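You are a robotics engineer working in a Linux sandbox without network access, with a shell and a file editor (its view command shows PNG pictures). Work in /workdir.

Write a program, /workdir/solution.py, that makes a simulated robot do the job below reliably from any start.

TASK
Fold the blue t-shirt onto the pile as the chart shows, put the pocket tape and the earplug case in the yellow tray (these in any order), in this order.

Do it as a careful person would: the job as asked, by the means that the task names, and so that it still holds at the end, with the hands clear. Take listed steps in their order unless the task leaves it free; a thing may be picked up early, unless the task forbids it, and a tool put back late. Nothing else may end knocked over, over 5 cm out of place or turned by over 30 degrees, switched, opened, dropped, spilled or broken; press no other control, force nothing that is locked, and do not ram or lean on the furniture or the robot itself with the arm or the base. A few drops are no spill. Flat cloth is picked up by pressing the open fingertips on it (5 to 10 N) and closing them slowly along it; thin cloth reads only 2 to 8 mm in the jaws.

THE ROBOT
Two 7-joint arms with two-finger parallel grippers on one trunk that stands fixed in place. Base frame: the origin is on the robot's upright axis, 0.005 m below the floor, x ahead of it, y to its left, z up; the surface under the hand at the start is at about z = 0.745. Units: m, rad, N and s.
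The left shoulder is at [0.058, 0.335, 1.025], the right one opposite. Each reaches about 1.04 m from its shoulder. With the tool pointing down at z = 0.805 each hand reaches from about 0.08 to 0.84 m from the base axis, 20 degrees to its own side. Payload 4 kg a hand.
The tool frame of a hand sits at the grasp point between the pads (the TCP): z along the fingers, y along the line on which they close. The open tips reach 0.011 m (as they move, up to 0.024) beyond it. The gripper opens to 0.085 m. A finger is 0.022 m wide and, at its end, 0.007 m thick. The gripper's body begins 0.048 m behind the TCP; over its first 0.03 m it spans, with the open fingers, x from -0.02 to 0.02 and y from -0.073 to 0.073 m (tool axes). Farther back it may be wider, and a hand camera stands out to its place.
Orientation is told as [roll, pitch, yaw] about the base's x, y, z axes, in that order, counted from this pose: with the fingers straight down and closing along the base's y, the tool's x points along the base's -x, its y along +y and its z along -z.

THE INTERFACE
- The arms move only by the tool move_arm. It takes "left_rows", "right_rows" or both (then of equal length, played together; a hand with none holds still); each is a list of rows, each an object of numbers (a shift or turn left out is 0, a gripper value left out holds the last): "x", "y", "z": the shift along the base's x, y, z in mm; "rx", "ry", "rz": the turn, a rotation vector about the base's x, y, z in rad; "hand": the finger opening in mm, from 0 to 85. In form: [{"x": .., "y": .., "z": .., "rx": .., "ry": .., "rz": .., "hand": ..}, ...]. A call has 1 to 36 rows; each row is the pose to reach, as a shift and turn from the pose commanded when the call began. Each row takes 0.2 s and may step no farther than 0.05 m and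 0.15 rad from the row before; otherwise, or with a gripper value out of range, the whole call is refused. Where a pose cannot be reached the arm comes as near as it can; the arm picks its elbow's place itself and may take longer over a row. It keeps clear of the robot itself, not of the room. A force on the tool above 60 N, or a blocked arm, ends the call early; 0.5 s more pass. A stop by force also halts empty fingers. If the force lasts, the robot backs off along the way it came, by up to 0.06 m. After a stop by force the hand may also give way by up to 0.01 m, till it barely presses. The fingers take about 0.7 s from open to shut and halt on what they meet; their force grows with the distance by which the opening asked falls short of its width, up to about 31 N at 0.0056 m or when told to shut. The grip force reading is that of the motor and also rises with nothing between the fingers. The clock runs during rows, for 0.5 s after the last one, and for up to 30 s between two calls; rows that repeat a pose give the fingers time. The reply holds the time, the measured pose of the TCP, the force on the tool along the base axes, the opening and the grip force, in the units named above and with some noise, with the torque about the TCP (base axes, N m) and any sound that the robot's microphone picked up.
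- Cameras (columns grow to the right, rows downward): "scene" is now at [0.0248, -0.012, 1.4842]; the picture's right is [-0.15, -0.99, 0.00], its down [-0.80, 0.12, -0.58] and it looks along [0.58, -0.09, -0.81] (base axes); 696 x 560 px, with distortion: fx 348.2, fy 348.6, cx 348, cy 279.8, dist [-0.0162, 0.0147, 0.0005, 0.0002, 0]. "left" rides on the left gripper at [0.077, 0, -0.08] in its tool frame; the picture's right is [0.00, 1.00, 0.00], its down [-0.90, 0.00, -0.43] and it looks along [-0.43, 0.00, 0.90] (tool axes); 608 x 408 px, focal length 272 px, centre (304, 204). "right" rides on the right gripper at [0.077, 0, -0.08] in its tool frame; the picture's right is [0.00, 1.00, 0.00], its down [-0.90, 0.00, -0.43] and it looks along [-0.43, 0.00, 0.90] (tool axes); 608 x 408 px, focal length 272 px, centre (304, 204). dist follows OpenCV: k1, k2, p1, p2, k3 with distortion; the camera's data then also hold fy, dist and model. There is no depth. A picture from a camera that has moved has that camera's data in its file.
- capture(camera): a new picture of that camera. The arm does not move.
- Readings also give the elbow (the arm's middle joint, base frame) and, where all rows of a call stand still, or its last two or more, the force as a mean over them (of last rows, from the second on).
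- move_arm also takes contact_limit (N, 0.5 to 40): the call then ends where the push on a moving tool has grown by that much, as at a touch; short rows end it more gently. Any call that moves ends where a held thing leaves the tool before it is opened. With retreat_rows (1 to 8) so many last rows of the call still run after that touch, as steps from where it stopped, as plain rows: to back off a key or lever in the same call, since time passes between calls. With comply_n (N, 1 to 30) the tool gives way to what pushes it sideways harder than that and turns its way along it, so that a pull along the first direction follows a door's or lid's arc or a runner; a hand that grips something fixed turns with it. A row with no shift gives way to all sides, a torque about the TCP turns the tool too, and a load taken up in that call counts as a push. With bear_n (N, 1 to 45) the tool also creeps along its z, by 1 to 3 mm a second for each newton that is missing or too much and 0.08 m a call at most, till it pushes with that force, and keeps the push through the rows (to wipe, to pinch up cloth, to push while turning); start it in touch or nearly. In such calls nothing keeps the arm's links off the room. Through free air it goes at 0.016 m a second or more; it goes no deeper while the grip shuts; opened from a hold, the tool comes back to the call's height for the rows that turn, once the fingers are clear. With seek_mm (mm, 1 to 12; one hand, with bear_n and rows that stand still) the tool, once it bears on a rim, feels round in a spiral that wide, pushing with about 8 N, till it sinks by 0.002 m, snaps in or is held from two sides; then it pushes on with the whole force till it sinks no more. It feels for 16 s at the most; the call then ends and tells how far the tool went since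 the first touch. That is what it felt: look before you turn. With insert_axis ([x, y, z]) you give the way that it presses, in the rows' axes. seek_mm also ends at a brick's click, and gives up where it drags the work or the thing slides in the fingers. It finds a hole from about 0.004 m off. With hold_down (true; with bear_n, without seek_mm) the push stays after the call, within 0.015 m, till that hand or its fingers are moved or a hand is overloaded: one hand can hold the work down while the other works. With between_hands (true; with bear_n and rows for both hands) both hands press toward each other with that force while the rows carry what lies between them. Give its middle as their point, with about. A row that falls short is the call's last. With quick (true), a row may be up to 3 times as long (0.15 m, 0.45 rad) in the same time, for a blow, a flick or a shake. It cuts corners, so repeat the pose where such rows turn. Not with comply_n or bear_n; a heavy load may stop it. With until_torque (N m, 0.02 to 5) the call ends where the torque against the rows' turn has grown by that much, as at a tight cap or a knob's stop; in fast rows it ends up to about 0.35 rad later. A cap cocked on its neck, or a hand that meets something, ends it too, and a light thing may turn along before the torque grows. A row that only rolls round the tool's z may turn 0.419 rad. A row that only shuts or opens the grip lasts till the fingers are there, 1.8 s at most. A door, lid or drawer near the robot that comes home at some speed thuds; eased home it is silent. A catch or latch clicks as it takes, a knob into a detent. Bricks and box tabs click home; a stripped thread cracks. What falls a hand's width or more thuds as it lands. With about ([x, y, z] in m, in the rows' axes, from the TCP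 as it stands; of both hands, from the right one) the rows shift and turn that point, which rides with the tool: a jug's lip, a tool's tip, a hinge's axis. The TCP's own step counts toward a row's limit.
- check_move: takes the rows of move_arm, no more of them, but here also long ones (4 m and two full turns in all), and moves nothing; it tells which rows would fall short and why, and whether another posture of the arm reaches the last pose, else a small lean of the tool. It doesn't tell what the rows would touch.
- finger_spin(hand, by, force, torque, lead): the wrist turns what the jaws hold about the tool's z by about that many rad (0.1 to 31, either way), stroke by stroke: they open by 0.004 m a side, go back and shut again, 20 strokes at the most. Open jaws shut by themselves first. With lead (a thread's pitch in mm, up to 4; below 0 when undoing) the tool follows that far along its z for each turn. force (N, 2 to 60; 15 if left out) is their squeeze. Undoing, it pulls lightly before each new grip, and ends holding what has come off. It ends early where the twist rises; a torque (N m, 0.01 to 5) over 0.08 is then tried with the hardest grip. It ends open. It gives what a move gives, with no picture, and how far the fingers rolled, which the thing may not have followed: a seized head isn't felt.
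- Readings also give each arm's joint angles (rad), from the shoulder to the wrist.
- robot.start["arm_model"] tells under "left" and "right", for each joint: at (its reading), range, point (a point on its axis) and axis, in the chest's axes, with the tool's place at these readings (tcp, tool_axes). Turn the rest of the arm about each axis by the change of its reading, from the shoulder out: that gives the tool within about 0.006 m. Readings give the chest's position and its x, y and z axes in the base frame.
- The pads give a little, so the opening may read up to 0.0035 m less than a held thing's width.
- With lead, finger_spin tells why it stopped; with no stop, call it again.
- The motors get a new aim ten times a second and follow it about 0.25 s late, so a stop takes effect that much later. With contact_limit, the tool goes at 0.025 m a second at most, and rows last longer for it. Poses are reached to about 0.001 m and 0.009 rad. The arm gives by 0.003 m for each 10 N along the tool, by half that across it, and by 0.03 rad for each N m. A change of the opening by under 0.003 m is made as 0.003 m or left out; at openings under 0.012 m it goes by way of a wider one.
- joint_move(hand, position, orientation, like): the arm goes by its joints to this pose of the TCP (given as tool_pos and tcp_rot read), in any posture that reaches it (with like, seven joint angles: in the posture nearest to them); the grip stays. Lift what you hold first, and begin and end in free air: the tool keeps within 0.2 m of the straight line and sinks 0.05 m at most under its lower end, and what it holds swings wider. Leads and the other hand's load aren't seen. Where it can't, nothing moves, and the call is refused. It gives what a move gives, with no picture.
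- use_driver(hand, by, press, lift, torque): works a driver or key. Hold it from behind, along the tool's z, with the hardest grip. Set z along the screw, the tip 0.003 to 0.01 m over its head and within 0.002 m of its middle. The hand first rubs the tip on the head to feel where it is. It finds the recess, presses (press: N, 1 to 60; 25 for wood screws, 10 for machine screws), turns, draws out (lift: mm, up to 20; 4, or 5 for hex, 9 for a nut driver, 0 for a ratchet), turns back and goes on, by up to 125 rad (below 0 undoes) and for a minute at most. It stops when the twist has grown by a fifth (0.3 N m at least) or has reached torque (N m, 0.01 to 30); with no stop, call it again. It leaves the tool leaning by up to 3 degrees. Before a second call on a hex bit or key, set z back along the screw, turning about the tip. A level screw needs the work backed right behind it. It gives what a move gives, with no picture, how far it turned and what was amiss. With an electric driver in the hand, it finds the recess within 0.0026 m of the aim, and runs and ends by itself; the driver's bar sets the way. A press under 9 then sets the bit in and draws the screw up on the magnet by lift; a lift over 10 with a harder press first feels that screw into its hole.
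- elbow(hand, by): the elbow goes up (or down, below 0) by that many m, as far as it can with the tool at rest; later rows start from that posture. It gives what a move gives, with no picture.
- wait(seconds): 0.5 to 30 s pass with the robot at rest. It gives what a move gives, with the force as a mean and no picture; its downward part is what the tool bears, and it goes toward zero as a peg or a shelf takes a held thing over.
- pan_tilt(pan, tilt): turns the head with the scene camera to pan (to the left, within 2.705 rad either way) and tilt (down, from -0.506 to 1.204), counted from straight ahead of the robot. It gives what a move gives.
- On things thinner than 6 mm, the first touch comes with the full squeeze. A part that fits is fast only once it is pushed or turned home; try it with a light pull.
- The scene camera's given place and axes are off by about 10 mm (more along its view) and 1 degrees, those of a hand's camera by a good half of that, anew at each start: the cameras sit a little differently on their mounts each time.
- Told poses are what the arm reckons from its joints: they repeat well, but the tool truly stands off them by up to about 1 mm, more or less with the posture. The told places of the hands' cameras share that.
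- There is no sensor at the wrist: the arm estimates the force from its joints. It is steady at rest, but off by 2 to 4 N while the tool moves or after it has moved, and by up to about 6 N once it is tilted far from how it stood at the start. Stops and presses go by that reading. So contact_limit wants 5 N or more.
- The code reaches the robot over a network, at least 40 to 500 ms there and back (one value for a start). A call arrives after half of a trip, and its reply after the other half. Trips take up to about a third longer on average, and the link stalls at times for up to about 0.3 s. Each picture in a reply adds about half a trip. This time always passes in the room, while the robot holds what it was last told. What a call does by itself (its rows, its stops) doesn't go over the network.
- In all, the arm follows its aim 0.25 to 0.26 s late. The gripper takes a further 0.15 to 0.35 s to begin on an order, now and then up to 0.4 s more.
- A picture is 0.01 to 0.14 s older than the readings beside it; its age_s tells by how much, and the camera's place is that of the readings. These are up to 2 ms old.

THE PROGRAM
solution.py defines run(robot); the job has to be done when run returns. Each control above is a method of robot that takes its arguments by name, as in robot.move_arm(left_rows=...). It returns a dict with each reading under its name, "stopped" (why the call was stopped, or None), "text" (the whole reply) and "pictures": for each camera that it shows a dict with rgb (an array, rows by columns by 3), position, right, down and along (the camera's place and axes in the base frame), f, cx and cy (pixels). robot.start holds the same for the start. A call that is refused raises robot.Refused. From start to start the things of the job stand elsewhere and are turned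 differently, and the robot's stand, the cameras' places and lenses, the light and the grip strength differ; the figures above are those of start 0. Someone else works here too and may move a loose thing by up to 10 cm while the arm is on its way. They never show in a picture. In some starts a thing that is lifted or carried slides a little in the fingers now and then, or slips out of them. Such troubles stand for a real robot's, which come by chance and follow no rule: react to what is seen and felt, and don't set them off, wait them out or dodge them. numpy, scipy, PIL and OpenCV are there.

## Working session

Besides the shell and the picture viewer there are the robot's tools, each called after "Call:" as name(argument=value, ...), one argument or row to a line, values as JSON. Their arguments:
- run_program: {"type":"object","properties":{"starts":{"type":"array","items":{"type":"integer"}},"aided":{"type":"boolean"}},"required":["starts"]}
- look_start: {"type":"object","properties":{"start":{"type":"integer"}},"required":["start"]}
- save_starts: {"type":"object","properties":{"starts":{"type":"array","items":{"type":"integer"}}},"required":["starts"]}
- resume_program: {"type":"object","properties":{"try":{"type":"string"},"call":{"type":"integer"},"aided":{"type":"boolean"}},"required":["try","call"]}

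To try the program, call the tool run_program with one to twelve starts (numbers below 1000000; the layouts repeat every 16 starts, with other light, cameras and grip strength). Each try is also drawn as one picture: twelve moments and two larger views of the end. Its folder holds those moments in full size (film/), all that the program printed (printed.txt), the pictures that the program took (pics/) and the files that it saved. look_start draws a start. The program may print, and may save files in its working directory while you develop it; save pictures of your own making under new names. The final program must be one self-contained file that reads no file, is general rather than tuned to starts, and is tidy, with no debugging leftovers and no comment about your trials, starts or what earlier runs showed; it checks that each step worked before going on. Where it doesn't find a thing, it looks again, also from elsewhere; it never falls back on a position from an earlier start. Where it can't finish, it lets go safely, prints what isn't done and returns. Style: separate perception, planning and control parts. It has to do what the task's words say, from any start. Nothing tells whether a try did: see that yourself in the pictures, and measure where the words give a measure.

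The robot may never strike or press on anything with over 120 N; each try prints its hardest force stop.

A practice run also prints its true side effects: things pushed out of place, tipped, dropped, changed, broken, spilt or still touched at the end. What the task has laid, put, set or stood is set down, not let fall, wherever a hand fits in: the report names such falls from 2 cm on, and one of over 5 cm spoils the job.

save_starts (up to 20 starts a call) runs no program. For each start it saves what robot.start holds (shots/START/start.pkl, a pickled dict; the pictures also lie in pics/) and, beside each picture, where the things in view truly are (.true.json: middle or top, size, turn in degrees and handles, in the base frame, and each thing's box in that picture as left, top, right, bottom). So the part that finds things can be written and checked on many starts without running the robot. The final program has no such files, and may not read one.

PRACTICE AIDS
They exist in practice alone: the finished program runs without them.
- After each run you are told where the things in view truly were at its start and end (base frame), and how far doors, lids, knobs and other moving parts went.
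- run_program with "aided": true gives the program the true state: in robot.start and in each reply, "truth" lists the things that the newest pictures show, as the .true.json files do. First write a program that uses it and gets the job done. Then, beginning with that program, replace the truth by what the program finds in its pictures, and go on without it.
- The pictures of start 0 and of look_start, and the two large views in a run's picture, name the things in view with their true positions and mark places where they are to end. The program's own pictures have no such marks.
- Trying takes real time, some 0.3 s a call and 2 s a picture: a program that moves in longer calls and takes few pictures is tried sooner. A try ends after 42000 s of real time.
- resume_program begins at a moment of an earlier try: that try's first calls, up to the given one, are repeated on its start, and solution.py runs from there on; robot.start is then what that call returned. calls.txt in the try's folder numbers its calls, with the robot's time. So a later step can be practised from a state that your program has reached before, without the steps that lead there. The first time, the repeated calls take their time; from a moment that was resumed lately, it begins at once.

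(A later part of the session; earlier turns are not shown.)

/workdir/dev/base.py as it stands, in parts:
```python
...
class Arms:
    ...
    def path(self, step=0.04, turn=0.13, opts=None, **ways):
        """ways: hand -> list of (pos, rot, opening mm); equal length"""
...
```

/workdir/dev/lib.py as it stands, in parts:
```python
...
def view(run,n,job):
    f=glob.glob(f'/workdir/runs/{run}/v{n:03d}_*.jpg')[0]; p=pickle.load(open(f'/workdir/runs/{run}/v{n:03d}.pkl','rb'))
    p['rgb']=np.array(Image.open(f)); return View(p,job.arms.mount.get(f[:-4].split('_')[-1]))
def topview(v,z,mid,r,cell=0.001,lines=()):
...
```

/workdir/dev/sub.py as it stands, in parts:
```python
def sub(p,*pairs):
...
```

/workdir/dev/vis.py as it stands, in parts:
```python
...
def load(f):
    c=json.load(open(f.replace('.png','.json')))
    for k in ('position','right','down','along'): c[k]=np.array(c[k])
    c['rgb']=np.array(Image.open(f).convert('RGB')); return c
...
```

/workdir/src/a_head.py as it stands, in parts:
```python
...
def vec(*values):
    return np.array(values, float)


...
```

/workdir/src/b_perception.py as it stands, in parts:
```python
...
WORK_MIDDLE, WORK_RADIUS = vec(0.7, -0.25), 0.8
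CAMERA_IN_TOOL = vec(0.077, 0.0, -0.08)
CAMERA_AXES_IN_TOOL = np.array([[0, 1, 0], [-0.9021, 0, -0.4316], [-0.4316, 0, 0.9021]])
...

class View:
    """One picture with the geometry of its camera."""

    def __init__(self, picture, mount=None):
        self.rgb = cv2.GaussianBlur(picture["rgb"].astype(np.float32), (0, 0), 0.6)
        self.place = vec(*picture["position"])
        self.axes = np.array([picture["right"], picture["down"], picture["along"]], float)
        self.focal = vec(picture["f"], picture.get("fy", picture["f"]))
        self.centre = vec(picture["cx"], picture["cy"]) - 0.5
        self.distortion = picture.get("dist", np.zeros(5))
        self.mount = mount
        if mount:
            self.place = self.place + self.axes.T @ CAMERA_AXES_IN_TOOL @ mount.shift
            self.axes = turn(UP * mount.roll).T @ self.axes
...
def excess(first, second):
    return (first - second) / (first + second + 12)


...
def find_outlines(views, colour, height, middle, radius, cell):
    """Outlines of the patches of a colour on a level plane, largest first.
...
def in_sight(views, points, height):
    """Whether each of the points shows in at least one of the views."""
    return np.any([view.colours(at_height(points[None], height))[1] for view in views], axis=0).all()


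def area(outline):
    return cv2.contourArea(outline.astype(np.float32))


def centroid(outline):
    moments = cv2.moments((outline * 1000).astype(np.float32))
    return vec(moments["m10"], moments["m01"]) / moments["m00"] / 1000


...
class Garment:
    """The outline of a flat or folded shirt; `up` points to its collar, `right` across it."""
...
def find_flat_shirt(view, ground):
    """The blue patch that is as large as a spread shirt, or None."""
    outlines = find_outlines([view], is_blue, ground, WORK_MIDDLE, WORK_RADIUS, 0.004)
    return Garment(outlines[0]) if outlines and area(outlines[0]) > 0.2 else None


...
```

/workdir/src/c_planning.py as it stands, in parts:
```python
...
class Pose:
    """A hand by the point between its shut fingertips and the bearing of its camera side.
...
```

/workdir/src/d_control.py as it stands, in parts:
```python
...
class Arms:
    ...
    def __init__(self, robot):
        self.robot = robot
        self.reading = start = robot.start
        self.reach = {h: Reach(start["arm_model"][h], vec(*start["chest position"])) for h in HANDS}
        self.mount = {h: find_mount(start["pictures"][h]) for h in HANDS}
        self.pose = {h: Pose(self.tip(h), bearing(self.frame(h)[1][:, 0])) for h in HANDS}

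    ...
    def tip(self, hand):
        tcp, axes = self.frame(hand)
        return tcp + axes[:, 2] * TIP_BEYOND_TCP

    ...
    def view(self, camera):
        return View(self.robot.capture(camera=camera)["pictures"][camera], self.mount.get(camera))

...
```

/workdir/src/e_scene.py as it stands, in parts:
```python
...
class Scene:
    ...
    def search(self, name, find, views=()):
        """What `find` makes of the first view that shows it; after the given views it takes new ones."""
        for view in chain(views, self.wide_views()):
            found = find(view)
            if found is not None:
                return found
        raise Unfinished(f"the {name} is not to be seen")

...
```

```bash
cd /workdir && cat src/c_planning.py
```

```text
# ======================================================================================
# Planning: grips, paths and free places, from geometry alone
# ======================================================================================

OPEN = 0.085
TIP_BEYOND_TCP = 0.024
FINGER_WIDTH, FINGER_THICKNESS = 0.022, 0.007
PLY = 0.004
LEAST_GRIP = {1: 0.0007, 2: 0.0017, 4: 0.0067}  # width of the shut jaws, by the plies in them
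STROKE_HEIGHT = {1: 0.004, 2: 0.009, 4: 0.036}  # by the plies on the table: a lower stroke drags them
RELEASE_OPENING = {1: 0.016, 2: 0.02, 4: 0.04}  # by the plies in the jaws: in a narrower gap they jam
EDGE_GAP = 0.008
GRIP_HEIGHT = 0.005  # of the fingertips over the table, round a small thing
MOST_LEAN = 1.0


def tip_shortening(opening):
    """The fingers swing, so open tips reach less far than shut ones."""
    return float(np.interp(opening, [0.0, 0.02, 0.04, 0.06, 0.075, OPEN], [0.0, 0.0006, 0.0025, 0.006, 0.0097, 0.013]))


@dataclass(frozen=True)
class Pose:
    """A hand by the point between its shut fingertips and the bearing of its camera side.

    The fingers close across the heading. They point down, swung toward the heading by
    `lean` and to the left of it by `tilt`."""
    tip: np.ndarray
    heading: float
    opening: float = OPEN
    lean: float = 0.0
    tilt: float = 0.0

    def axes(self):
        swing = Rotation.from_euler("ZXY", [self.heading, self.tilt, -self.lean])
        return swing.as_matrix() @ np.diag([1.0, -1.0, -1.0])

    def moved(self, by=(0.0, 0.0), up=0.0, **changes):
        return replace(self, tip=self.tip + at_height(by, up), **changes)

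    def blend(self, other, share):
        def mix(name):
            return getattr(self, name) + (getattr(other, name) - getattr(self, name)) * share
        return Pose(mix("tip"), mix("heading"), other.opening, mix("lean"), mix("tilt"))


class Reach:
    """What one arm can reach: its wrist stays between two spheres about the shoulder."""

    def __init__(self, model, chest):
        joints = np.array(model["point"]) + chest
        self.shoulder = at_height(joints[0], joints[1][2])
        self.upper_arm, self.forearm = np.linalg.norm(joints[[3, 5]] - joints[[1, 3]], axis=1)
        self.hand_length = np.linalg.norm(model["tcp"] + chest - joints[5]) + TIP_BEYOND_TCP
        self.longest = self.upper_arm + self.forearm - 0.018
        self.shortest = np.linalg.norm(vec(self.upper_arm, 0) + self.forearm * toward(model["range"][3][1])) + 0.022

    def bearing_of(self, point):
        return bearing(point[:2] - self.shoulder[:2])

    def span(self, tip, axes):
        """From the shoulder to the wrist."""
        return tip - axes[:, 2] * self.hand_length - self.shoulder

    def holds(self, tip, axes):
        return self.shortest <= np.linalg.norm(self.span(tip, axes)) <= self.longest

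    def leaning(self, pose):
        """The pose with the least lean that is within reach, or None."""
        poses = (replace(pose, lean=lean) for lean in sorted(np.arange(-0.3, MOST_LEAN, 0.02), key=abs))
        return next((p for p in poses if self.holds(p.tip, p.axes())), None)

    def tool_frame(self, pose):
        """TCP and axes of a pose; the fingers swing in or out as far as the reach demands."""
        axes = pose.axes()
        hinge = unit(np.cross(axes[:, 2], pose.tip - self.shoulder))
        nudge = turn(hinge * 0.004 * np.sign(np.linalg.norm(self.span(pose.tip, axes)) - self.shortest))
        for _ in range(300):
            if self.holds(pose.tip, axes):
                break
            axes = nudge @ axes
        return pose.tip - axes[:, 2] * TIP_BEYOND_TCP, axes

    def resting(self, pose, height):
        """The pose raised or lowered so that its lowest fingertip corner is at this height."""
        x, y, z = np.abs(self.tool_frame(pose)[1][2])
        below = x * FINGER_WIDTH / 2 + y * (pose.opening / 2 + FINGER_THICKNESS) - z * tip_shortening(pose.opening)
        return replace(pose, tip=at_height(pose.tip, height + below))

    def posture(self, pose, swivel):
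        """Joint angles for a pose, with the elbow swung outward from straight up by `swivel`."""
        side, axes = -np.sign(self.shoulder[1]), self.tool_frame(pose)[1]
        span = self.span(pose.tip, axes)
        cosine = (span @ span - self.upper_arm ** 2 - self.forearm ** 2) / (2 * self.upper_arm * self.forearm)
        bend = np.arccos(np.clip(cosine, -1, 1))
        hinge = turn(unit(span) * side * swivel) @ unit(np.cross(UP, span))
        upper = turn(-hinge * bearing(vec(self.upper_arm, 0) + self.forearm * toward(bend))) @ unit(span)
        shoulder = np.column_stack([np.cross(hinge, upper), hinge, upper])
        wrist = (turn(hinge * bend) @ shoulder).T @ axes @ turn(UP * np.pi)
        first, last = Rotation.from_matrix([shoulder, wrist]).as_euler("ZYZ")
        return vec(*first, bend, *last) * vec(side, 1, -side, 1, -side, 1, -side)

    def rest_pose(self):
        """Out of the way and out of the scene camera's sight."""
        return Pose(at_height(self.shoulder[:2] + vec(0.33, 0.2 * np.sign(self.shoulder[1])), NOMINAL_GROUND + 0.3), 0.0)

    def heading_along(self, point, direction):
        """Of the two headings along a line, the one that faces away from the shoulder."""
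        return self.bearing_of(point) + wrap(bearing(direction) - self.bearing_of(point), np.pi)


def viewing_pose(camera, lean):
    """The pose that puts the hand camera here; leaning, it sees all round what is below it."""
    pose = Pose(np.zeros(3), 0.0, lean=lean)
    return replace(pose, tip=camera + pose.axes() @ (UP * TIP_BEYOND_TCP - CAMERA_IN_TOOL))


@dataclass(frozen=True)
class Edge:
    """An edge of the shirt that both hands take, with the depth of each try at a corner.

    Directions are told along and across the shirt."""
    name: str
    outward: tuple
    corners: dict
    plies: int
    depths: tuple
    lean_cost: float
    crossed_arms: bool = False


NEAR_SIDE = Edge("near side", (0, -1), {"left": (0.27, -1), "right": (-1, -1)},
                 plies=1, depths=(0.026, 0.034, 0.042), lean_cost=3)
FAR_SIDE = Edge("far side", (0, 1), {"left": (0.27, 1), "right": (-1, 1)},
                plies=1, depths=(0.028, 0.036, 0.044), lean_cost=3)
HEM = Edge("hem", (-1, 0), {"left": (-1, -1), "right": (-1, 1)},
           plies=2, depths=(0.03, 0.038, 0.046), lean_cost=12, crossed_arms=True)
SHOULDERS = Edge("shoulders", (1, 0), {"left": (0.7, 1), "right": (0.7, -1)},
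                 plies=4, depths=(0.115,), lean_cost=12)


@dataclass(frozen=True)
class Fold:
    """How an edge is carried over: the roundness of its arch, the station on it at which the
    shirt is drawn along, and the plies that lie under each hand at the end.

    It comes down from one side by `swerve`, so that a corner hanging from it is laid inward."""
    edge: Edge
    roundness: float
    drawn_at: int
    landing_plies: dict
    swerve: float = 0.0


NEAR_FOLD = Fold(NEAR_SIDE, roundness=1.45, drawn_at=2, landing_plies={"left": 2, "right": 2})
FAR_FOLD = Fold(FAR_SIDE, roundness=1.45, drawn_at=2, landing_plies={"left": 3, "right": 2})
HEM_FOLD = Fold(HEM, roundness=1.25, drawn_at=0, landing_plies={"left": 4, "right": 4}, swerve=0.022)
SAG = 0.009  # what the near fold loses because its edge hangs slack while it is drawn
HEM_SETBACK = 0.075  # behind the shoulders: the hem creeps forward when the shirt is turned over
SHOULDER_SPREAD = 0.008  # of each hand while the shirt hangs, so that the collar does not sag between them


@dataclass(frozen=True)
class Bite:
    """A grip on the cloth's edge next to a corner.

    One finger stands on the cloth at `anchor`; the other comes from beyond the edge, from
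    the side `outward`, and turns a strip of width `depth` up between the pads."""
    corner: np.ndarray
    corner_points: np.ndarray
    outward: np.ndarray
    depth: float
    plies: int
    anchor: np.ndarray = None

    def fitted(self, outline, within=0.07):
        """This bite placed on an outline, or None if the corner is not there."""
        corner, sideways = corner_near(outline, self.corner, self.corner_points, within), left_of(self.outward)
        if corner is None:
            return None
        near = outline[np.linalg.norm(outline - corner, axis=1) < within]
        out, side = (near - corner) @ self.outward, (near - corner) @ sideways
        stretch = FINGER_WIDTH + 0.007 * self.plies
        span = np.clip(side[out > -self.depth], -stretch, stretch)
        middle = (span.min() + span.max()) / 2
        edge = out[np.abs(side - middle) < 0.012].max()
        return replace(self, corner=corner, anchor=corner + sideways * middle + self.outward * (edge - self.depth))

    def tilt(self, heading, opening):
        """The tilt at which the outer finger touches the table while the inner one stands on the cloth."""
        slope = (0.002 + 0.002 * self.plies) / (max(opening, 0.02) + FINGER_THICKNESS)
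        return np.sign(left_of(toward(heading)) @ -self.outward) * slope

    def run_in(self):
        """How far the outer finger has to slide under the edge before the inner one is over its place."""
        return max(0.0, self.depth + EDGE_GAP - OPEN)

    def open_pose(self, reach, ground):
        """The open hand just over the edge, the inner finger raised for a run-in; None if that is out of reach."""
        opening = min(OPEN, self.depth + EDGE_GAP)
        middle = self.anchor + self.outward * (opening / 2 + self.run_in())
        heading = reach.heading_along(middle, left_of(self.outward))
        tilt = self.tilt(heading, opening) * (4 if self.run_in() else 1)
        pose = reach.leaning(Pose(at_height(middle, ground + self.plies * PLY), heading, opening, tilt=tilt))
        if pose is None:
            return None
        to_heel = toward(heading) * np.clip(0.025 * pose.lean, -0.009, 0.009)
        return reach.resting(pose.moved(to_heel), ground + 0.002)

    def closing_path(self, start):
        """Shuts the hand slowly; the inner finger stays where it stands and the outer one on the table."""
        path = []
        if self.run_in():
            path = [start.moved(-self.outward * self.run_in() * share) for share in (1 / 3, 2 / 3, 1)]
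            tilt = self.tilt(start.heading, OPEN)
            start = path[-1].moved(up=-abs(start.tilt - tilt) * (OPEN / 2 + FINGER_THICKNESS), tilt=tilt)
            path += [start] * 2
        gaps = [*np.arange(start.opening, 0.012, -0.006)[1:], 0.0, 0.0]
        return path + [start.moved(-self.outward * (start.opening - max(gap, self.plies * PLY)) / 2, opening=gap,
                                   tilt=self.tilt(start.heading, gap)) for gap in gaps]

    def fills(self, width):
        """Whether shut jaws of this width hold all the plies."""
        return width > LEAST_GRIP[self.plies]


def choose_bite(reach, shirt, edge, hand, ground):
    """A bite as square to the edge as the reach allows: turned round the corner, the hand can lean."""
    corner_points = unit(shirt.point(*edge.corners[hand]))
    corner, options = farthest(shirt.outline, corner_points), []
    spare_reach = toward(reach.bearing_of(corner)) * 0.015
    for swing in np.radians(np.arange(-55, 56, 5)):
        outward = toward(bearing(shirt.point(*edge.outward)) + swing)
        if outward @ corner_points > 0.55:
            bite = Bite(corner, corner_points, outward, edge.depths[0], edge.plies).fitted(shirt.outline)
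            pose = bite and bite.open_pose(reach, ground)
            if pose:
                at_limit = replace(bite, anchor=bite.anchor + spare_reach).open_pose(reach, ground) is None
                options.append(((at_limit, swing ** 2 + edge.lean_cost * pose.lean ** 2), bite))
    if not options:
        raise Unfinished(f"a corner of the {edge.name} is out of reach")
    return min(options, key=lambda option: option[0])[1]


def way_into_reach(reach, shirt):
    """How far the shirt has to go to the right for the right hand to take it by the near shoulder."""
    ahead, aside = farthest(shirt.outline, shirt.point(*SHOULDERS.corners["right"])) - reach.shoulder[:2]
    return aside - np.sqrt(max(0.0, 0.63 ** 2 - ahead ** 2))


def crease_of(shirt, edge, remaining):
    """Where, counted toward an edge, the crease lies that leaves so much of the shirt."""
    return remaining - shirt.edge(-edge.outward[0], -edge.outward[1])


def hands_needed(shirt, edge, remaining):
    """The hands whose corners of an edge still lie beyond its crease."""
    crease = crease_of(shirt, edge, remaining)
    corners = {hand: farthest(shirt.outline, shirt.point(*edge.corners[hand])) for hand in HANDS}
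    hands = [hand for hand in HANDS if corners[hand] @ shirt.point(*edge.outward) > crease + 0.04]
    same_corner = np.linalg.norm(corners["left"] - corners["right"]) < 0.15
    return hands[-1:] if same_corner else hands


def mirrored(vector, normal):
    return vector - 2 * (vector @ normal) * normal


def arch(angle, roundness):
    """A point on an arch of unit size, between a gable (roundness 1) and a half circle (2)."""
    c, s = np.cos(angle), abs(np.sin(angle))
    return vec(c, s) / (abs(c) ** roundness + s ** roundness) ** (1 / roundness)


def fold_path(reach, start, normal, crease, height, fold):
    """Carries a gripped edge over the crease; the hand turns and leans as the edge does on its way."""
    half = (crease - start.tip[:2] @ normal) * normal
    edge = toward(start.heading)
    path = [start.moved(up=0.022)]
    for share in np.linspace(0, 1, 17)[1:]:
        back, high = arch(np.pi * share, fold.roundness)
        aside = fold.swerve * np.interp(share, [0.5, 0.8, 0.88, 1], [0, 0.86, 0.86, -0.14])
        shift = half * (1 - back) + left_of(normal) * aside
        rise = high * (np.linalg.norm(half) - 0.004) + share * (height - start.tip[2])
        turned = turn(at_height(-left_of(normal), 0) * np.pi * share) @ at_height(edge, 0)
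        path.append(start.moved(shift, rise, heading=start.heading + wrap(bearing(turned) - start.heading),
                                lean=min(MOST_LEAN, start.lean + np.arcsin(turned[2])), tilt=start.tilt * (1 - share)))
    return path[:-1] + [reach.resting(path[-1], height)]


def landing_corrections(planned, wanted, normal):
    """Shifts that bring carried corners to where they are wanted, without stretching the edge between them."""
    errors = {hand: wanted[hand] - planned[hand] for hand in planned}
    across = np.mean(list(errors.values()), axis=0) @ left_of(normal) * left_of(normal)
    return {hand: error @ normal * normal + across for hand, error in errors.items()}


def smoothing_path(reach, start, outward, bite, height):
    """Strokes the strip that stands between the opened pads flat with the inner finger."""
    begun = start.moved(outward * 0.005)
    low = reach.resting(replace(begun, tilt=0.0), height)
    end = low.moved(outward * (bite.depth - bite.run_in() / 2 + 0.004))
    return [begun, low.moved(outward * 0.008), end, end.moved(outward * 0.004, 0.012), end.moved(outward * 0.004, 0.05)]


def crease_landing(bundle, pile):
    """Where the crease has to come down for the folded shirt to lie in the middle of the pile."""
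    return pile.bottom_middle() + pile.point((pile.length - bundle.length) / 2 + 0.008, -0.005)


def turn_over_path(start, bundle, landing, collar_side, pile_top):
    """Lifts the folded shirt by its open end, turns it and lays it print up on the pile.

    The crease is hung in front of the pile and drawn over its edge, so that it cannot curl under."""
    crease, ground = bundle.bottom_middle(), start.tip[2]
    length, across = (start.tip[:2] - crease) @ np.column_stack([bundle.up, bundle.right])
    swing = wrap(bearing(-collar_side) - bearing(bundle.up))
    hanging = pile_top + length
    stations = [(crease, 0.8 * length, ground + 0.4 * length, 0.0),
                (crease, 0.5 * length, ground + 0.85 * length, 0.1),
                (crease, 0.2 * length, hanging + 0.03, 0.4),
                (landing, 0.05, hanging + 0.03, 1.0),
                (landing, 0.05, hanging - 0.03, 1.0)]
    for angle in np.linspace(np.pi / 2, 0, 9):
        laid, high = arch(angle, 1.6)
        stations.append((landing, -laid * (length - 0.035 * high), pile_top + 0.026 + high * (length - 0.059), 1.0))
    path = []
    for foot, along, height, share in stations:
        up = toward(bearing(bundle.up) + swing * share)
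        aside = across + np.sign(across) * SHOULDER_SPREAD * share
        path.append(replace(start, tip=at_height(foot + up * along - left_of(up) * aside, height),
                            heading=start.heading + swing * share, tilt=0.0))
    return path


def brushing_path(reach, pile, pile_top):
    """The open fingertips pass just over each shoulder, and lay it over if it still stands up."""
    path = []
    for across in (-0.07, 0.07):
        pose = Pose(at_height(pile.middle() + pile.point(0.06, across), pile_top), bearing(pile.up), 0.05)
        start = reach.resting(pose, pile_top + 9 * PLY)
        path += [start.moved(up=0.04), start, start.moved(pile.up * 0.06), start.moved(pile.up * 0.13, -3 * PLY),
                 start.moved(pile.up * 0.14, 0.04)]
    return path


def patting_path(reach, pile, pile_top):
    """The open fingertips pat the shirt where it is thickest: over the sleeves and at the crease."""
    path = []
    for spot in ((0.04, 0.0), (0.0, -0.05), (0.0, 0.05), (-0.05, 0.06), (-0.05, -0.06), (-0.15, -0.07), (-0.15, 0.07)):
        pose = Pose(at_height(pile.middle() + pile.point(*spot), pile_top), bearing(pile.up))
        pat = reach.resting(pose, pile_top + 3.5 * PLY)
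        path += [pat.moved(up=0.04), pat, pat.moved(up=0.04)]
    return path


def plan_push(reach, pile, home, ground):
    """One stretch of the pile's way home: the hand's poses, and where the pile's middle will be.

    Two fingertips push its foot on a line through its middle, so that it turns only with the hand."""
    way = home.middle() - pile.middle()
    inward, depth = max((pile.right, pile.width), (pile.up, pile.length), key=lambda side: side[0] @ way)
    slant = np.clip(wrap(bearing(way) - bearing(inward)), -0.5, 0.5)
    direction = toward(bearing(inward) + slant)
    distance = np.clip(way @ direction, 0.001, 0.19)
    swing = np.clip(wrap(bearing(home.up) - bearing(pile.up)), -0.7 * distance, 0.7 * distance)
    aside = -depth / 2 * np.tan(slant) - 0.014 * swing / distance

    def pose(share, gap):
        heading = bearing(inward) + swing * share
        spot = pile.middle() + direction * distance * share
        spot += left_of(toward(heading)) * aside - toward(heading) * (depth / 2 + gap)
        return reach.resting(Pose(at_height(spot, ground), heading, 0.08, lean=0.22), ground + 0.003)
    return [pose(0, 0.04), pose(0, 0.008), pose(1, 0.008), pose(1, 0.04)], pile.middle() + direction * distance


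def gap_between(first, second):
    """The least distance between two convex footprints; below zero if they overlap."""
    edges = np.vstack([np.roll(shape, 1, axis=0) - shape for shape in (first, second)])
    normals = np.array([left_of(unit(edge)) for edge in edges]).T
    a, b = first @ normals, second @ normals
    return max((a.min(axis=0) - b.max(axis=0)).max(), (b.min(axis=0) - a.max(axis=0)).max())


def finger_room(box, closing):
    """The footprint of the open fingers round a small thing."""
    return Box(box.middle, closing, np.ptp(box.corners() @ closing) + 0.055, 0.028).corners()


def choose_closing(box, obstacles):
    """The line to close on and the size to expect: the thing's width, unless another line is clearly freer."""
    best = None
    for skew in (0.0, 0.45, -0.45):
        for line, size in ((left_of(box.along), box.width), (box.along, box.length)):
            closing = toward(bearing(line) + skew)
            room = min([0.0 if skew else 0.012] + [gap_between(finger_room(box, closing), o) for o in obstacles])
            if best is None or room > best[0] + 0.002:
                best = room, closing, size
    return best[1:]


def thing_grip(reach, box, closing, play, tray, ground):
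    """The open hand round a small thing; it stays over the tray's rim if a wall would come between the fingers."""
    span = np.ptp(box.corners() @ closing)
    jaws = Box(box.middle, closing, min(OPEN, span + play), FINGER_WIDTH)
    over_rim = any(gap_between(jaws.corners(), wall) < 0 for wall in walls_of(tray))
    height = ground + GRIP_HEIGHT + (TRAY.height if over_rim else 0.0) - tip_shortening(span)
    return Pose(at_height(box.middle, height), reach.heading_along(box.middle, left_of(closing)), jaws.length)


def next_for_tray(tray, boxes):
    """The thing to lay in the tray next and its place there, or None; one that is in the way goes first."""
    def freer_end(thing, other):
        ends = [Box(tray.middle + tray.along * shift, tray.along, thing.length, tray.width) for shift in (-0.034, 0.034)]
        rooms = [gap_between(end.corners(), boxes[other].corners()) for end in ends]
        return ends[np.argmax(rooms)].middle, max(rooms)
    for thing, other in ((TAPE, CASE), (CASE, TAPE)):
        if not lies_in_tray(boxes[thing], tray):
            place, room = freer_end(thing, other)
            return (thing, place) if room > 0.002 else (other, freer_end(other, thing)[0])
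    return None


def tray_grip(reach, tray, route, ground):
    """The hand astride the tray's left wall, leaning enough to reach all along the route."""
    heading = reach.heading_along(tray.middle, tray.along)
    wall = tray.middle + left_of(toward(heading)) * (TRAY.width - TRAY_WALL) / 2 - toward(heading) * 0.04
    grip = Pose(at_height(wall, ground + 0.012), heading, 0.028)
    poses = [reach.leaning(grip.moved(place - tray.middle)) for place in [tray.middle] + route]
    if not all(poses):
        raise Unfinished("the tray is out of reach")
    return reach.resting(replace(grip, lean=max(pose.lean for pose in poses)), ground + 0.01)


def sliding_route(box, target, table, obstacles):
    """The way to slide a thing, straight or with one bend, that keeps best clear of the others."""
    back = max(table.from_front(box.middle), table.from_front(target))
    routes = [[target]] + [[table.point(back, left), target] for left in np.arange(0.1, 0.3, 0.01)]

    def room(route):
        shapes = [box.corners() + place - box.middle for place in [box.middle] + route]
        return min([0.025] + [gap_between(hull(a, b), o) for a, b in zip(shapes, shapes[1:]) for o in obstacles])
    return max(routes, key=room)


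def parking_place(box, closing, table, from_front, obstacles):
    """A free spot for a small thing on a line across the table, as near its left edge as can be."""
    along = table.away if abs(box.along @ closing) > 0.7 else table.left
    spots = [replace(box, middle=table.point(from_front, left), along=along) for left in np.arange(0.04, 0.13, 0.003)]

    def room(spot):
        shape = hull(spot.corners(), finger_room(spot, table.away))
        return min([0.008] + [gap_between(shape, o) for o in obstacles])
    return max(spots, key=room)
```

```bash
cd /workdir && cat > dev/cast.py <<'EOF'
exec(open('/workdir/dev/lib.py').read())
import collections
seen={}
for d in sorted(glob.glob('/workdir/runs/*_start*'))+sorted(glob.glob('/workdir/shots/*')):
    m=re.search(r'(?:start|shots/)(\d+)$',d)
    if not m: continue
    n=int(m[1])
    f=d+'/pics/000_scene.png'
    if n not in seen and os.path.exists(f) and os.path.exists(d+'/pics/000_left.png'): seen[n]=d
rows=[]
for n,d in sorted(seen.items()):
    for cam in ('scene','left','right'):
        im=cv2.GaussianBlur(np.array(Image.open(f'{d}/pics/000_{cam}.png').convert('RGB')).astype(np.float32),(0,0),0.6)
        r,g,b=np.moveaxis(im,-1,0)
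        lum=im.sum(-1)
        e=excess(b,r)
        thr=np.percentile(e,97)
        blue=(e>thr-0.1)&(lum>60)
        bright=(lum>np.percentile(lum,80))&(lum<np.percentile(lum,97))
        B=np.median(im[blue],0); T=np.median(im[bright],0)
        rows.append((n,cam,excess(B[2],B[0]),excess(B[2],B[1]),excess(T[2],T[0]),excess(T[2],T[1]),B,T))
pickle.dump(rows,open('/tmp/cast.pkl','wb'))
print(len(seen))
for k,name in ((2,'blue b-r'),(3,'blue b-g'),(4,'table b-r'),(5,'table b-g')):
    s=sorted(rows,key=lambda r:r[k]); print(name,np.percentile([r[k] for r in rows],[0,1,5,50,95,99,100]))
    for r in s[:5]+s[-3:]: print('   ',r[0],r[1],np.round(r[2:6],3),r[6],r[7])
d=np.array([(r[2]-r[4],r[3]-r[5]) for r in rows]); print(np.percentile(d,[0,1,5,50,95,99,100],axis=0).T)
EOF
python3 dev/cast.py
```

```text
136
blue b-r [0.174 0.236 0.263 0.308 0.359 0.382 0.412]
    137 scene [ 0.174  0.138 -0.206 -0.119] [57.952 62.929 84.952] [172.024 142.802 111.184]
    98 left [ 0.205  0.157 -0.177 -0.105] [47.322 52.934 74.887] [168.737 144.931 116.261]
    111 left [ 0.234  0.159 -0.12  -0.085] [ 63.177  74.84  105.355] [190.559 177.084 148.508]
    26 left [ 0.234  0.164 -0.119 -0.08 ] [ 63.992  74.99  106.816] [191.263 176.061 149.17 ]
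    124 left [ 0.235  0.163 -0.139 -0.094] [53.867 63.686 90.749] [162.062 147.628 121.136]
    121 scene [ 0.385  0.233  0.032 -0.009] [ 56.97   82.306 135.847] [159.294 173.129 170.089]
    146 left [ 0.394  0.255  0.018 -0.003] [ 41.102  58.409 102.396] [140.281 146.709 145.675]
    92 right [ 0.412  0.258  0.026 -0.007] [ 49.563  72.703 127.485] [161.67  173.136 170.517]
blue b-g [0.132 0.16  0.172 0.2   0.23  0.239 0.258]
    95 scene [ 0.236  0.132 -0.138 -0.119] [ 64.661  81.641 108.227] [185.127 178.114 138.901]
    137 scene [ 0.174  0.138 -0.206 -0.119] [57.952 62.929 84.952] [172.024 142.802 111.184]
    98 left [ 0.205  0.157 -0.177 -0.105] [47.322 52.934 74.887] [168.737 144.931 116.261]
    111 left [ 0.234  0.159 -0.12  -0.085] [ 63.177  74.84  105.355] [190.559 177.084 148.508]
    103 left [ 0.271  0.16  -0.098 -0.092] [50.531 65.471 92.629] [165.414 163.323 134.755]
    15 right [ 0.382  0.242 -0.004 -0.02 ] [ 53.203  74.746 126.391] [170.24  175.749 168.715]
    146 left [ 0.394  0.255  0.018 -0.003] [ 41.102  58.409 102.396] [140.281 146.709 145.675]
    92 right [ 0.412  0.258  0.026 -0.007] [ 49.563  72.703 127.485] [161.67  173.136 170.517]
table b-r [-0.206 -0.137 -0.118 -0.065 -0.004  0.018  0.046]
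    137 scene [ 0.174  0.138 -0.206 -0.119] [57.952 62.929 84.952] [172.024 142.802 111.184]
    98 left [ 0.205  0.157 -0.177 -0.105] [47.322 52.934 74.887] [168.737 144.931 116.261]
    72 right [ 0.252  0.176 -0.155 -0.098] [ 61.912  73.624 107.646] [195.077 173.04  141.062]
    124 left [ 0.235  0.163 -0.139 -0.094] [53.867 63.686 90.749] [162.062 147.628 121.136]
    95 scene [ 0.236  0.132 -0.138 -0.119] [ 64.661  81.641 108.227] [185.127 178.114 138.901]
    92 right [ 0.412  0.258  0.026 -0.007] [ 49.563  72.703 127.485] [161.67  173.136 170.517]
    121 scene [ 0.385  0.233  0.032 -0.009] [ 56.97   82.306 135.847] [159.294 173.129 170.089]
    31 scene [0.383 0.239 0.046 0.008] [ 59.509  84.184 140.893] [167.075 180.84  183.79 ]
table b-g [-0.119 -0.096 -0.085 -0.054 -0.016 -0.003  0.008]
    95 scene [ 0.236  0.132 -0.138 -0.119] [ 64.661  81.641 108.227] [185.127 178.114 138.901]
    137 scene [ 0.174  0.138 -0.206 -0.119] [57.952 62.929 84.952] [172.024 142.802 111.184]
    98 left [ 0.205  0.157 -0.177 -0.105] [47.322 52.934 74.887] [168.737 144.931 116.261]
    72 right [ 0.252  0.176 -0.155 -0.098] [ 61.912  73.624 107.646] [195.077 173.04  141.062]
    131 right [ 0.266  0.168 -0.126 -0.096] [54.    67.616 97.45 ] [167.657 157.421 128.856]
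    132 scene [ 0.36   0.235  0.014 -0.001] [ 49.136  66.544 111.064] [135.49  139.811 139.475]
    75 scene [0.358 0.231 0.02  0.001] [ 47.173  64.357 106.557] [133.313 138.746 139.004]
    31 scene [0.383 0.239 0.046 0.008] [ 59.509  84.184 140.893] [167.075 180.84  183.79 ]
[[0.334 0.338 0.342 0.376 0.398 0.401 0.408]
 [0.223 0.228 0.231 0.257 0.268 0.271 0.276]]
```

```bash
cd /workdir && cat dev/sub.py && cat > /tmp/e.py <<'EOF'
import sys; sys.path.insert(0,'/workdir/dev')
from sub import sub
sub('b_perception.py',
('''CAMERA_IN_TOOL = vec(''','''TABLE_TINT = vec(1.02, 1.0, 0.9)
CAMERA_IN_TOOL = vec('''),
('''class View:
    """One picture with the geometry of its camera."""

    def __init__(self, picture, mount=None):
        self.rgb = cv2.GaussianBlur(picture["rgb"].astype(np.float32), (0, 0), 0.6)
''','''def white_balance(picture):
    """The gains that undo a camera's colour cast, judged by the palest part of its picture: the table."""
    pixels = cv2.GaussianBlur(picture["rgb"].astype(np.float32), (0, 0), 2).reshape(-1, 3)
    paleness = pixels.min(axis=1)
    table = np.median(pixels[paleness >= np.percentile(paleness, 90)], axis=0)
    return TABLE_TINT * table[1] / table


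class View:
    """One picture in true colours, with the geometry of its camera."""

    def __init__(self, picture, gains, mount=None):
        self.rgb = cv2.GaussianBlur((picture["rgb"] * gains).astype(np.float32), (0, 0), 0.6)
'''),
('''    """The blue patch that is as large as a spread shirt, or None."""
    outlines = find_outlines([view], is_blue, ground, WORK_MIDDLE, WORK_RADIUS, 0.004)
    return Garment(outlines[0]) if outlines and area(outlines[0]) > 0.2 else None
''','''    """The blue patch that is as large as a spread shirt and wholly in sight, or None."""
    for outline in find_outlines([view], is_blue, ground, WORK_MIDDLE, WORK_RADIUS, 0.004):
        if area(outline) > 0.2 and in_sight([view], outline + 0.03 * (outline - centroid(outline)), ground):
            return Garment(outline)
    return None
'''))
sub('d_control.py',
('''        self.pose = {h: Pose(self.tip(h)''','''        self.gains = {camera: white_balance(picture) for camera, picture in start["pictures"].items()}
        self.pose = {h: Pose(self.tip(h)'''),
('''["pictures"][camera], self.mount.get(camera))''','''["pictures"][camera], self.gains[camera], self.mount.get(camera))'''))
EOF
python3 /tmp/e.py; sed -i 's/return View(p,job.arms.mount.get/return View(p,1.0,job.arms.mount.get/' dev/lib.py; grep -n "View(" dev/*.py | head -30; cat runs/070_start159/printed.txt; tail -60 runs/070_start159/calls.txt
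```

```text
def sub(p,*pairs):
    p='/workdir/src/'+p; s=open(p).read()
    for a,b in pairs:
        if isinstance(a,tuple):
            i=s.index(a[0]); j=s.index(a[1],i) if a[1] else len(s); s=s[:i]+b+s[j:]
        else:
            assert s.count(a)==1,(a,s.count(a)); s=s.replace(a,b)
    open(p,'w').write(s)
dev/bundle.py:11:    vs=[View(p,mount[p['cam']]) for p in pairs[-1]]; mid=np.mean([p['position'][:2] for p in pairs[-1]],0)+vec(0.02,0)
dev/ends.py:8:    v=View(p,find_mount(pic(d+'/pics/000_right.png'))); mid=vec(*p['position'][:2])+vec(0.05,0)
dev/final.py:16:        v=View(p,mount); mid=vec(*p['position'][:2])+vec(0.05,0)
dev/lib.py:13:    p['rgb']=np.array(Image.open(f)); return View(p,1.0,job.arms.mount.get(f[:-4].split('_')[-1]))
Not done: folding the shirt onto the pile: the shirt does not lie square on the pile.
204 492.8 s move_arm
205 496.7 s move_arm
206 500.2 s move_arm
207 503.6 s move_arm
208 503.8 s capture
209 506.7 s move_arm
210 510.0 s move_arm
211 510.2 s capture
212 512.4 s move_arm
213 512.6 s capture
214 515.3 s move_arm
215 515.5 s capture
216 518.5 s move_arm
217 519.8 s move_arm
218 521.8 s move_arm
219 523.5 s move_arm
220 529.2 s move_arm
221 530.8 s move_arm
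222 533.3 s move_arm
223 533.5 s capture
224 534.8 s move_arm
225 535.0 s capture
226 537.2 s move_arm
227 537.4 s capture
228 538.9 s move_arm
229 539.1 s capture
230 540.5 s move_arm
231 540.8 s capture
232 544.6 s move_arm
233 545.9 s move_arm
234 546.1 s capture
235 549.4 s move_arm
236 551.0 s move_arm
237 555.0 s move_arm
238 557.9 s move_arm
239 559.2 s move_arm
240 560.8 s move_arm
241 562.5 s move_arm
242 562.8 s capture
243 564.0 s move_arm
244 564.2 s capture
245 567.3 s move_arm
246 567.5 s capture
247 569.7 s move_arm
248 569.9 s capture
249 573.6 s move_arm
250 574.9 s move_arm
251 575.2 s capture
252 578.5 s move_arm
253 579.6 s move_arm
254 583.5 s move_arm
255 586.4 s move_arm
256 588.4 s move_arm
257 590.4 s move_arm
258 590.7 s capture
259 592.0 s move_arm
260 592.2 s capture
261 593.6 s move_arm
262 593.9 s capture
263 596.7 s move_arm
```

```bash
cd /workdir && cat dev/build.py dev/h_film.py dev/h_scan.py dev/final.py dev/ends.py; ls dev
```

```text
"""build.py final | dev FIRST LAST [state.pkl,state.pkl|-] [hook.py ...]   (FIRST is taken from the state's name if one is given)"""
import sys,glob,base64,zlib,re
src=''.join(open(f).read() for f in sorted(glob.glob('/workdir/src/*.py')))
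if sys.argv[1]=='dev':
    st=[]
    if len(sys.argv)>4 and sys.argv[4]!='-':
        for f in sys.argv[4].split(','):
            f,=glob.glob(f); print(f)
            st.append((int(re.search(r'state(\d+)',f)[1]),base64.b64encode(zlib.compress(open(f,'rb').read())).decode()))
    src+=open('/workdir/dev/wrap.py').read()+f'\nFIRST,LAST={sys.argv[2]},{sys.argv[3]}\nSTATE={st!r}\n'
    for f in sys.argv[5:]: src+=open(f).read()
compile(src,'solution.py','exec'); open('/workdir/solution.py','w').write(src)
def hook(job,spy):
    def shot(name,cams=('left','right')):
        tag=spy.tag; spy.tag='f'+tag[1:]+name; film(job,spy,cams); spy.tag=tag
        t=spy.truth.get('blue t-shirt')
        if t and name=='land': spy.say('LAND',tag,t['own_corners'],t['neck'])
    scoop,release=ShirtWork.scoop,ShirtWork.release
    def s(self,*a):
        r=scoop(self,*a); shot('scoop'); return r
    def rel(self,*a):
        if spy.tag in('s4','s6'): shot('land')
        return release(self,*a)
    ShirtWork.scoop,ShirtWork.release=s,rel
    variant(job,spy,int(round(spy.start['left_tool_pos'][0]*1e4+spy.start['right_tool_pos'][1]*1e4)))
def variant(job,spy,k): pass
def scan(job,spy,hand,mid,z):
    tag=spy.tag; spy.k+=1; spy.tag=f'h{spy.k}'
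    for d in ((0,0),(0.07,0.02),(-0.01,0.075),(-0.03,-0.05)):
        job.arms.travel({hand:viewing_pose(at_height(mid+d+vec(-0.03,0),z+0.34),lean=0.4)}); job.arms.view(hand)
    spy.tag=tag; spy.say('SCAN',spy.k,mid,z)
def after(job,spy,i):
    if i==6: scan(job,spy,'right',job.scene.pile.middle(),job.scene.pile_top)
"""final.py RUN: bare pile before the turn-over, the stack after it, the stack back home (from the program's own pictures)"""
exec(open('/workdir/dev/lib.py').read())
def pic(f):
    p=json.load(open(f[:-4]+'.json')); p['rgb']=np.array(Image.open(f).convert('RGB')); return p
ims=[]
for d in sorted(glob.glob(f'/workdir/runs/{sys.argv[1]}*'),key=lambda d:int(d.split('start')[-1])):
    mount=find_mount(pic(d+'/pics/000_right.png'))
    fs=[f for f in sorted(glob.glob(d+'/pics/*_right.png'))[1:]]
    P=[pic(f) for f in fs]; top=P[-1]['position'][2]-0.5
    P=[p for p in P if abs(p['position'][2]-0.5-top)<0.006]
    near=[i for i,p in enumerate(P) if p['position'][1]>-0.55]
    times=[int(f.split('/')[-1][:3]) for f in fs if abs(pic(f)['position'][2]-0.5-top)<0.006]
    top+=0.038
    k=max(near[:-1],key=lambda i:times[i+1]-times[i])
    def G(p,plies):
        v=View(p,mount); mid=vec(*p['position'][:2])+vec(0.05,0)
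        o=min([o for o in find_outlines([v],is_blue,top+(plies-2)*PLY,mid,0.35,0.0015) if area(o)>0.02],key=lambda o:distance_to(o,mid))
        g=Garment(o,vec(1,0)); return v,g,find_print(v,g,top+1.5*plies*PLY)
    _,home,_=G(P[near[0]-1],0); _,pile,pp=G(P[k],0); v,st,sp=G(P[k+1],4); ve,en,_=G(P[-1],4)
    sides=np.column_stack([pile.up,-pile.up,pile.right,-pile.right])
    grow=(np.percentile(st.outline@sides,97,axis=0)-np.percentile(pile.outline@sides,97,axis=0))*1e3
    print(d.split('/')[-1],'pile %.3f %.3f stack %.3f %.3f end %.3f %.3f'%(pile.length,pile.width,st.length,st.width,en.length,en.width),'grow',np.round(grow).astype(int),'print',np.round((sp-pp)@sides[:,[0,2]]*1e3).astype(int),'home %.0f mm %.0f deg'%(np.linalg.norm(en.middle()-home.middle())*1e3,np.degrees(wrap(bearing(en.up)-bearing(home.up)))),open(d+'/printed.txt').read().strip())
    for w,g,L in ((v,pile,[(pile.outline,(255,0,0))]),(ve,en,[])):
        w.rgb=np.clip((w.rgb-15)*1.6,0,255); im=topview(w,top+0.012,g.middle(),0.22,0.0012,L)
        im=cv2.resize(im,(300,300),interpolation=cv2.INTER_AREA); cv2.putText(im,d.split('start')[-1]+('' if L else ' end'),(3,14),0,0.5,(0,0,0)); ims.append(im)
save(ims,6)
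"""ends.py RUN: the stack at the end, turned upright and enlarged"""
exec(open('/workdir/dev/lib.py').read())
def pic(f):
    p=json.load(open(f[:-4]+'.json')); p['rgb']=np.array(Image.open(f).convert('RGB')); return p
ims=[]
for d in sorted(glob.glob(f'/workdir/runs/{sys.argv[1]}*'),key=lambda d:int(d.split('start')[-1])):
    p=pic(sorted(glob.glob(d+'/pics/*_right.png'))[-1]); top=p['position'][2]-0.5+0.038
    v=View(p,find_mount(pic(d+'/pics/000_right.png'))); mid=vec(*p['position'][:2])+vec(0.05,0)
    g=Garment(min([o for o in find_outlines([v],is_blue,top+2*PLY,mid,0.35,0.0015) if area(o)>0.02],key=lambda o:distance_to(o,mid)),vec(1,0))
    al,ac=np.meshgrid(0.205-np.arange(0,0.41,0.0009),np.arange(-0.17,0.17,0.0009),indexing='ij')
    im=v.colours(at_height(g.middle()+g.point(al[...,None],ac[...,None]),top+0.012))[0]
    im=np.clip((im-15)*170/np.median(im[150:,100:280,2]),0,255).astype(np.uint8).copy()
    cv2.putText(im,d.split('start')[-1],(3,15),0,0.5,(255,0,0)); ims.append(im)
save(ims,4)
ab.py
base.py
build.py
bundle.py
cast.py
clear.py
collar.py
common.py
drag.py
e1.py
e2.py
e3.py
ends.py
ext.py
final.py
flap.py
geo.py
h_brush.py
h_film.py
h_flap.py
h_g2.py
h_grip.py
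h_hang.py
h_peek.py
h_rel.py
h_rel2.py
h_scan.py
h_v.py
h_var.py
h_wall.py
h_x.py
hemc.py
kin.py
lg.py
lib.py
mont.py
pinches.py
prepost.py
rep.py
skew.py
skew2.py
stack.py
stage.py
sub.py
tips.py
v.sh
vis.py
w4.py
whole.py
wrap.py
```

```bash
cd /workdir && sed -i "s/View(p,mount\[p\['cam'\]\])/View(p,white_balance(p),mount[p['cam']])/" dev/bundle.py && sed -i "s/v=View(p,find_mount/v=View(p,white_balance(pic(d+'\/pics\/000_right.png')),find_mount/" dev/ends.py && sed -i "s/v=View(p,mount)/v=View(p,white_balance(pic(d+'\/pics\/000_right.png')),mount)/" dev/final.py && for f in dev/final.py dev/ends.py dev/bundle.py; do sed -i "/^for d in sorted(glob.glob(f'\/workdir\/runs/a\    if len(glob.glob(d+'/pics/*.png'))<30: continue" $f; done
cat > dev/wb.py <<'EOF'
exec(open('/workdir/dev/lib.py').read())
def pic(f):
    p=json.load(open(f[:-4]+'.json')); p['rgb']=np.array(Image.open(f).convert('RGB')); return p
rows=[]; M={k:[] for k in ('blue','red','green','yellow','table')}
done=set()
for d in sorted(glob.glob('/workdir/runs/*_start*')):
    n=int(re.search(r'start(\d+)',d)[1]); sc=sorted(glob.glob(d+'/pics/*_scene.png'))
    if n<64 or n in done or len(sc)<2 or int(sc[1].split('/')[-1][:3])>8: continue
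    done.add(n)
    gains={c:white_balance(pic(f'{d}/pics/000_{c}.png')) for c in ('scene','left','right')}
    g=find_flat_shirt(View(pic(sc[1]),gains['scene']),0.745)
    if g is None or g.up[1]<0.7: print('MISS',d); continue
    rows.append((n,area(g.outline),g.length,g.width,g.up[1]))
    for c in ('left','right'):
        for f in sorted(glob.glob(d+f'/pics/*_{c}.png'))[1::4]:
            im=View(pic(f),gains[c]).rgb; r,gg,b=np.moveaxis(im,-1,0)
            for k,fn in (('blue',is_blue),('red',is_red),('green',is_green),('yellow',is_yellow),('table',lambda r,g,b:np.minimum(b,r)>110)):
                m=ndimage.binary_erosion(fn(r,gg,b),iterations=2)
                if m.sum()>60: M[k].append((n,*[np.median(excess(x,y)[m]) for x,y in ((b,r),(b,gg),(r,gg))]))
rows=np.array(rows); print(len(rows)); print(np.percentile(rows[:,1:],[0,5,50,95,100],axis=0)); print(rows[rows[:,0]==137])
for k,v in M.items(): print(k,len(v),'b-r, b-g, r-g\n',np.percentile(np.array(v)[:,1:],[0,1,50,99,100],axis=0).T)
EOF
python3 dev/wb.py; python3 dev/final.py 070; cp /tmp/a.png /tmp/b.png; python3 dev/ends.py 070
```

```text
84
[[0.321 0.656 0.459 0.992]
 [0.333 0.67  0.466 0.995]
 [0.352 0.691 0.482 0.999]
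 [0.376 0.711 0.5   1.   ]
 [0.397 0.724 0.516 1.   ]]
[[137.      0.366   0.703   0.493   0.996]]
blue 1152 b-r, b-g, r-g
 [[ 0.228  0.276  0.341  0.461  0.476]
 [ 0.157  0.185  0.22   0.283  0.288]
 [-0.221 -0.202 -0.13  -0.094 -0.075]]
red 806 b-r, b-g, r-g
 [[-0.611 -0.598 -0.494 -0.398 -0.377]
 [-0.136 -0.125 -0.068 -0.038 -0.03 ]
 [ 0.332  0.365  0.439  0.516  0.527]]
green 757 b-r, b-g, r-g
 [[ 0.057  0.072  0.094  0.151  0.159]
 [-0.286 -0.277 -0.214 -0.184 -0.177]
 [-0.411 -0.404 -0.302 -0.257 -0.25 ]]
yellow 770 b-r, b-g, r-g
 [[-0.737 -0.713 -0.505 -0.42  -0.367]
 [-0.676 -0.653 -0.415 -0.34  -0.316]
 [ 0.041  0.092  0.104  0.184  0.188]]
table 1445 b-r, b-g, r-g
 [[-0.076 -0.07  -0.063 -0.044 -0.029]
 [-0.063 -0.058 -0.053 -0.045 -0.039]
 [-0.008  0.003  0.01   0.012  0.014]]
070_start135 pile 0.350 0.269 stack 0.363 0.276 end 0.363 0.277 grow [-3 11 -1 -2] print [5 3] home 4 mm 1 deg 
070_start136 pile 0.349 0.269 stack 0.353 0.273 end 0.354 0.273 grow [ 2  4 -3  0] print [ 8 -6] home 2 mm 0 deg 
070_start138 pile 0.351 0.271 stack 0.359 0.275 end 0.361 0.276 grow [ 8 -5  2 -4] print [17  3] home 10 mm 2 deg 
070_start139 pile 0.353 0.270 stack 0.364 0.284 end 0.364 0.285 grow [10 -5  7  6] print [19  7] home 7 mm 4 deg 
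070_start140 pile 0.351 0.293 stack 0.365 0.296 end 0.365 0.290 grow [ 0  9 -6  2] print [9 5] home 8 mm -2 deg 
070_start141 pile 0.353 0.271 stack 0.363 0.287 end 0.364 0.286 grow [ 6  3 -4 10] print [13 -2] home 5 mm 1 deg 
070_start142 pile 0.351 0.270 stack 0.357 0.274 end 0.357 0.272 grow [ 0 12 -3  0] print [12  0] home 6 mm 4 deg 
070_start144 pile 0.351 0.269 stack 0.360 0.285 end 0.357 0.285 grow [-1  9  8  2] print [6 7] home 7 mm 4 deg 
070_start145 pile 0.353 0.271 stack 0.360 0.285 end 0.360 0.285 grow [ 9 -5  6  4] print [20  9] home 11 mm 2 deg 
070_start146 pile 0.352 0.271 stack 0.360 0.285 end 0.361 0.285 grow [-1  7  4  4] print [10  7] home 12 mm 4 deg 
070_start159 pile 0.352 0.270 stack 0.377 0.289 end 0.381 0.289 grow [35 -5 11  6] print [92 20] home 10 mm 2 deg Not done: folding the shirt onto the pile: the shirt does not lie square on the pile.
```

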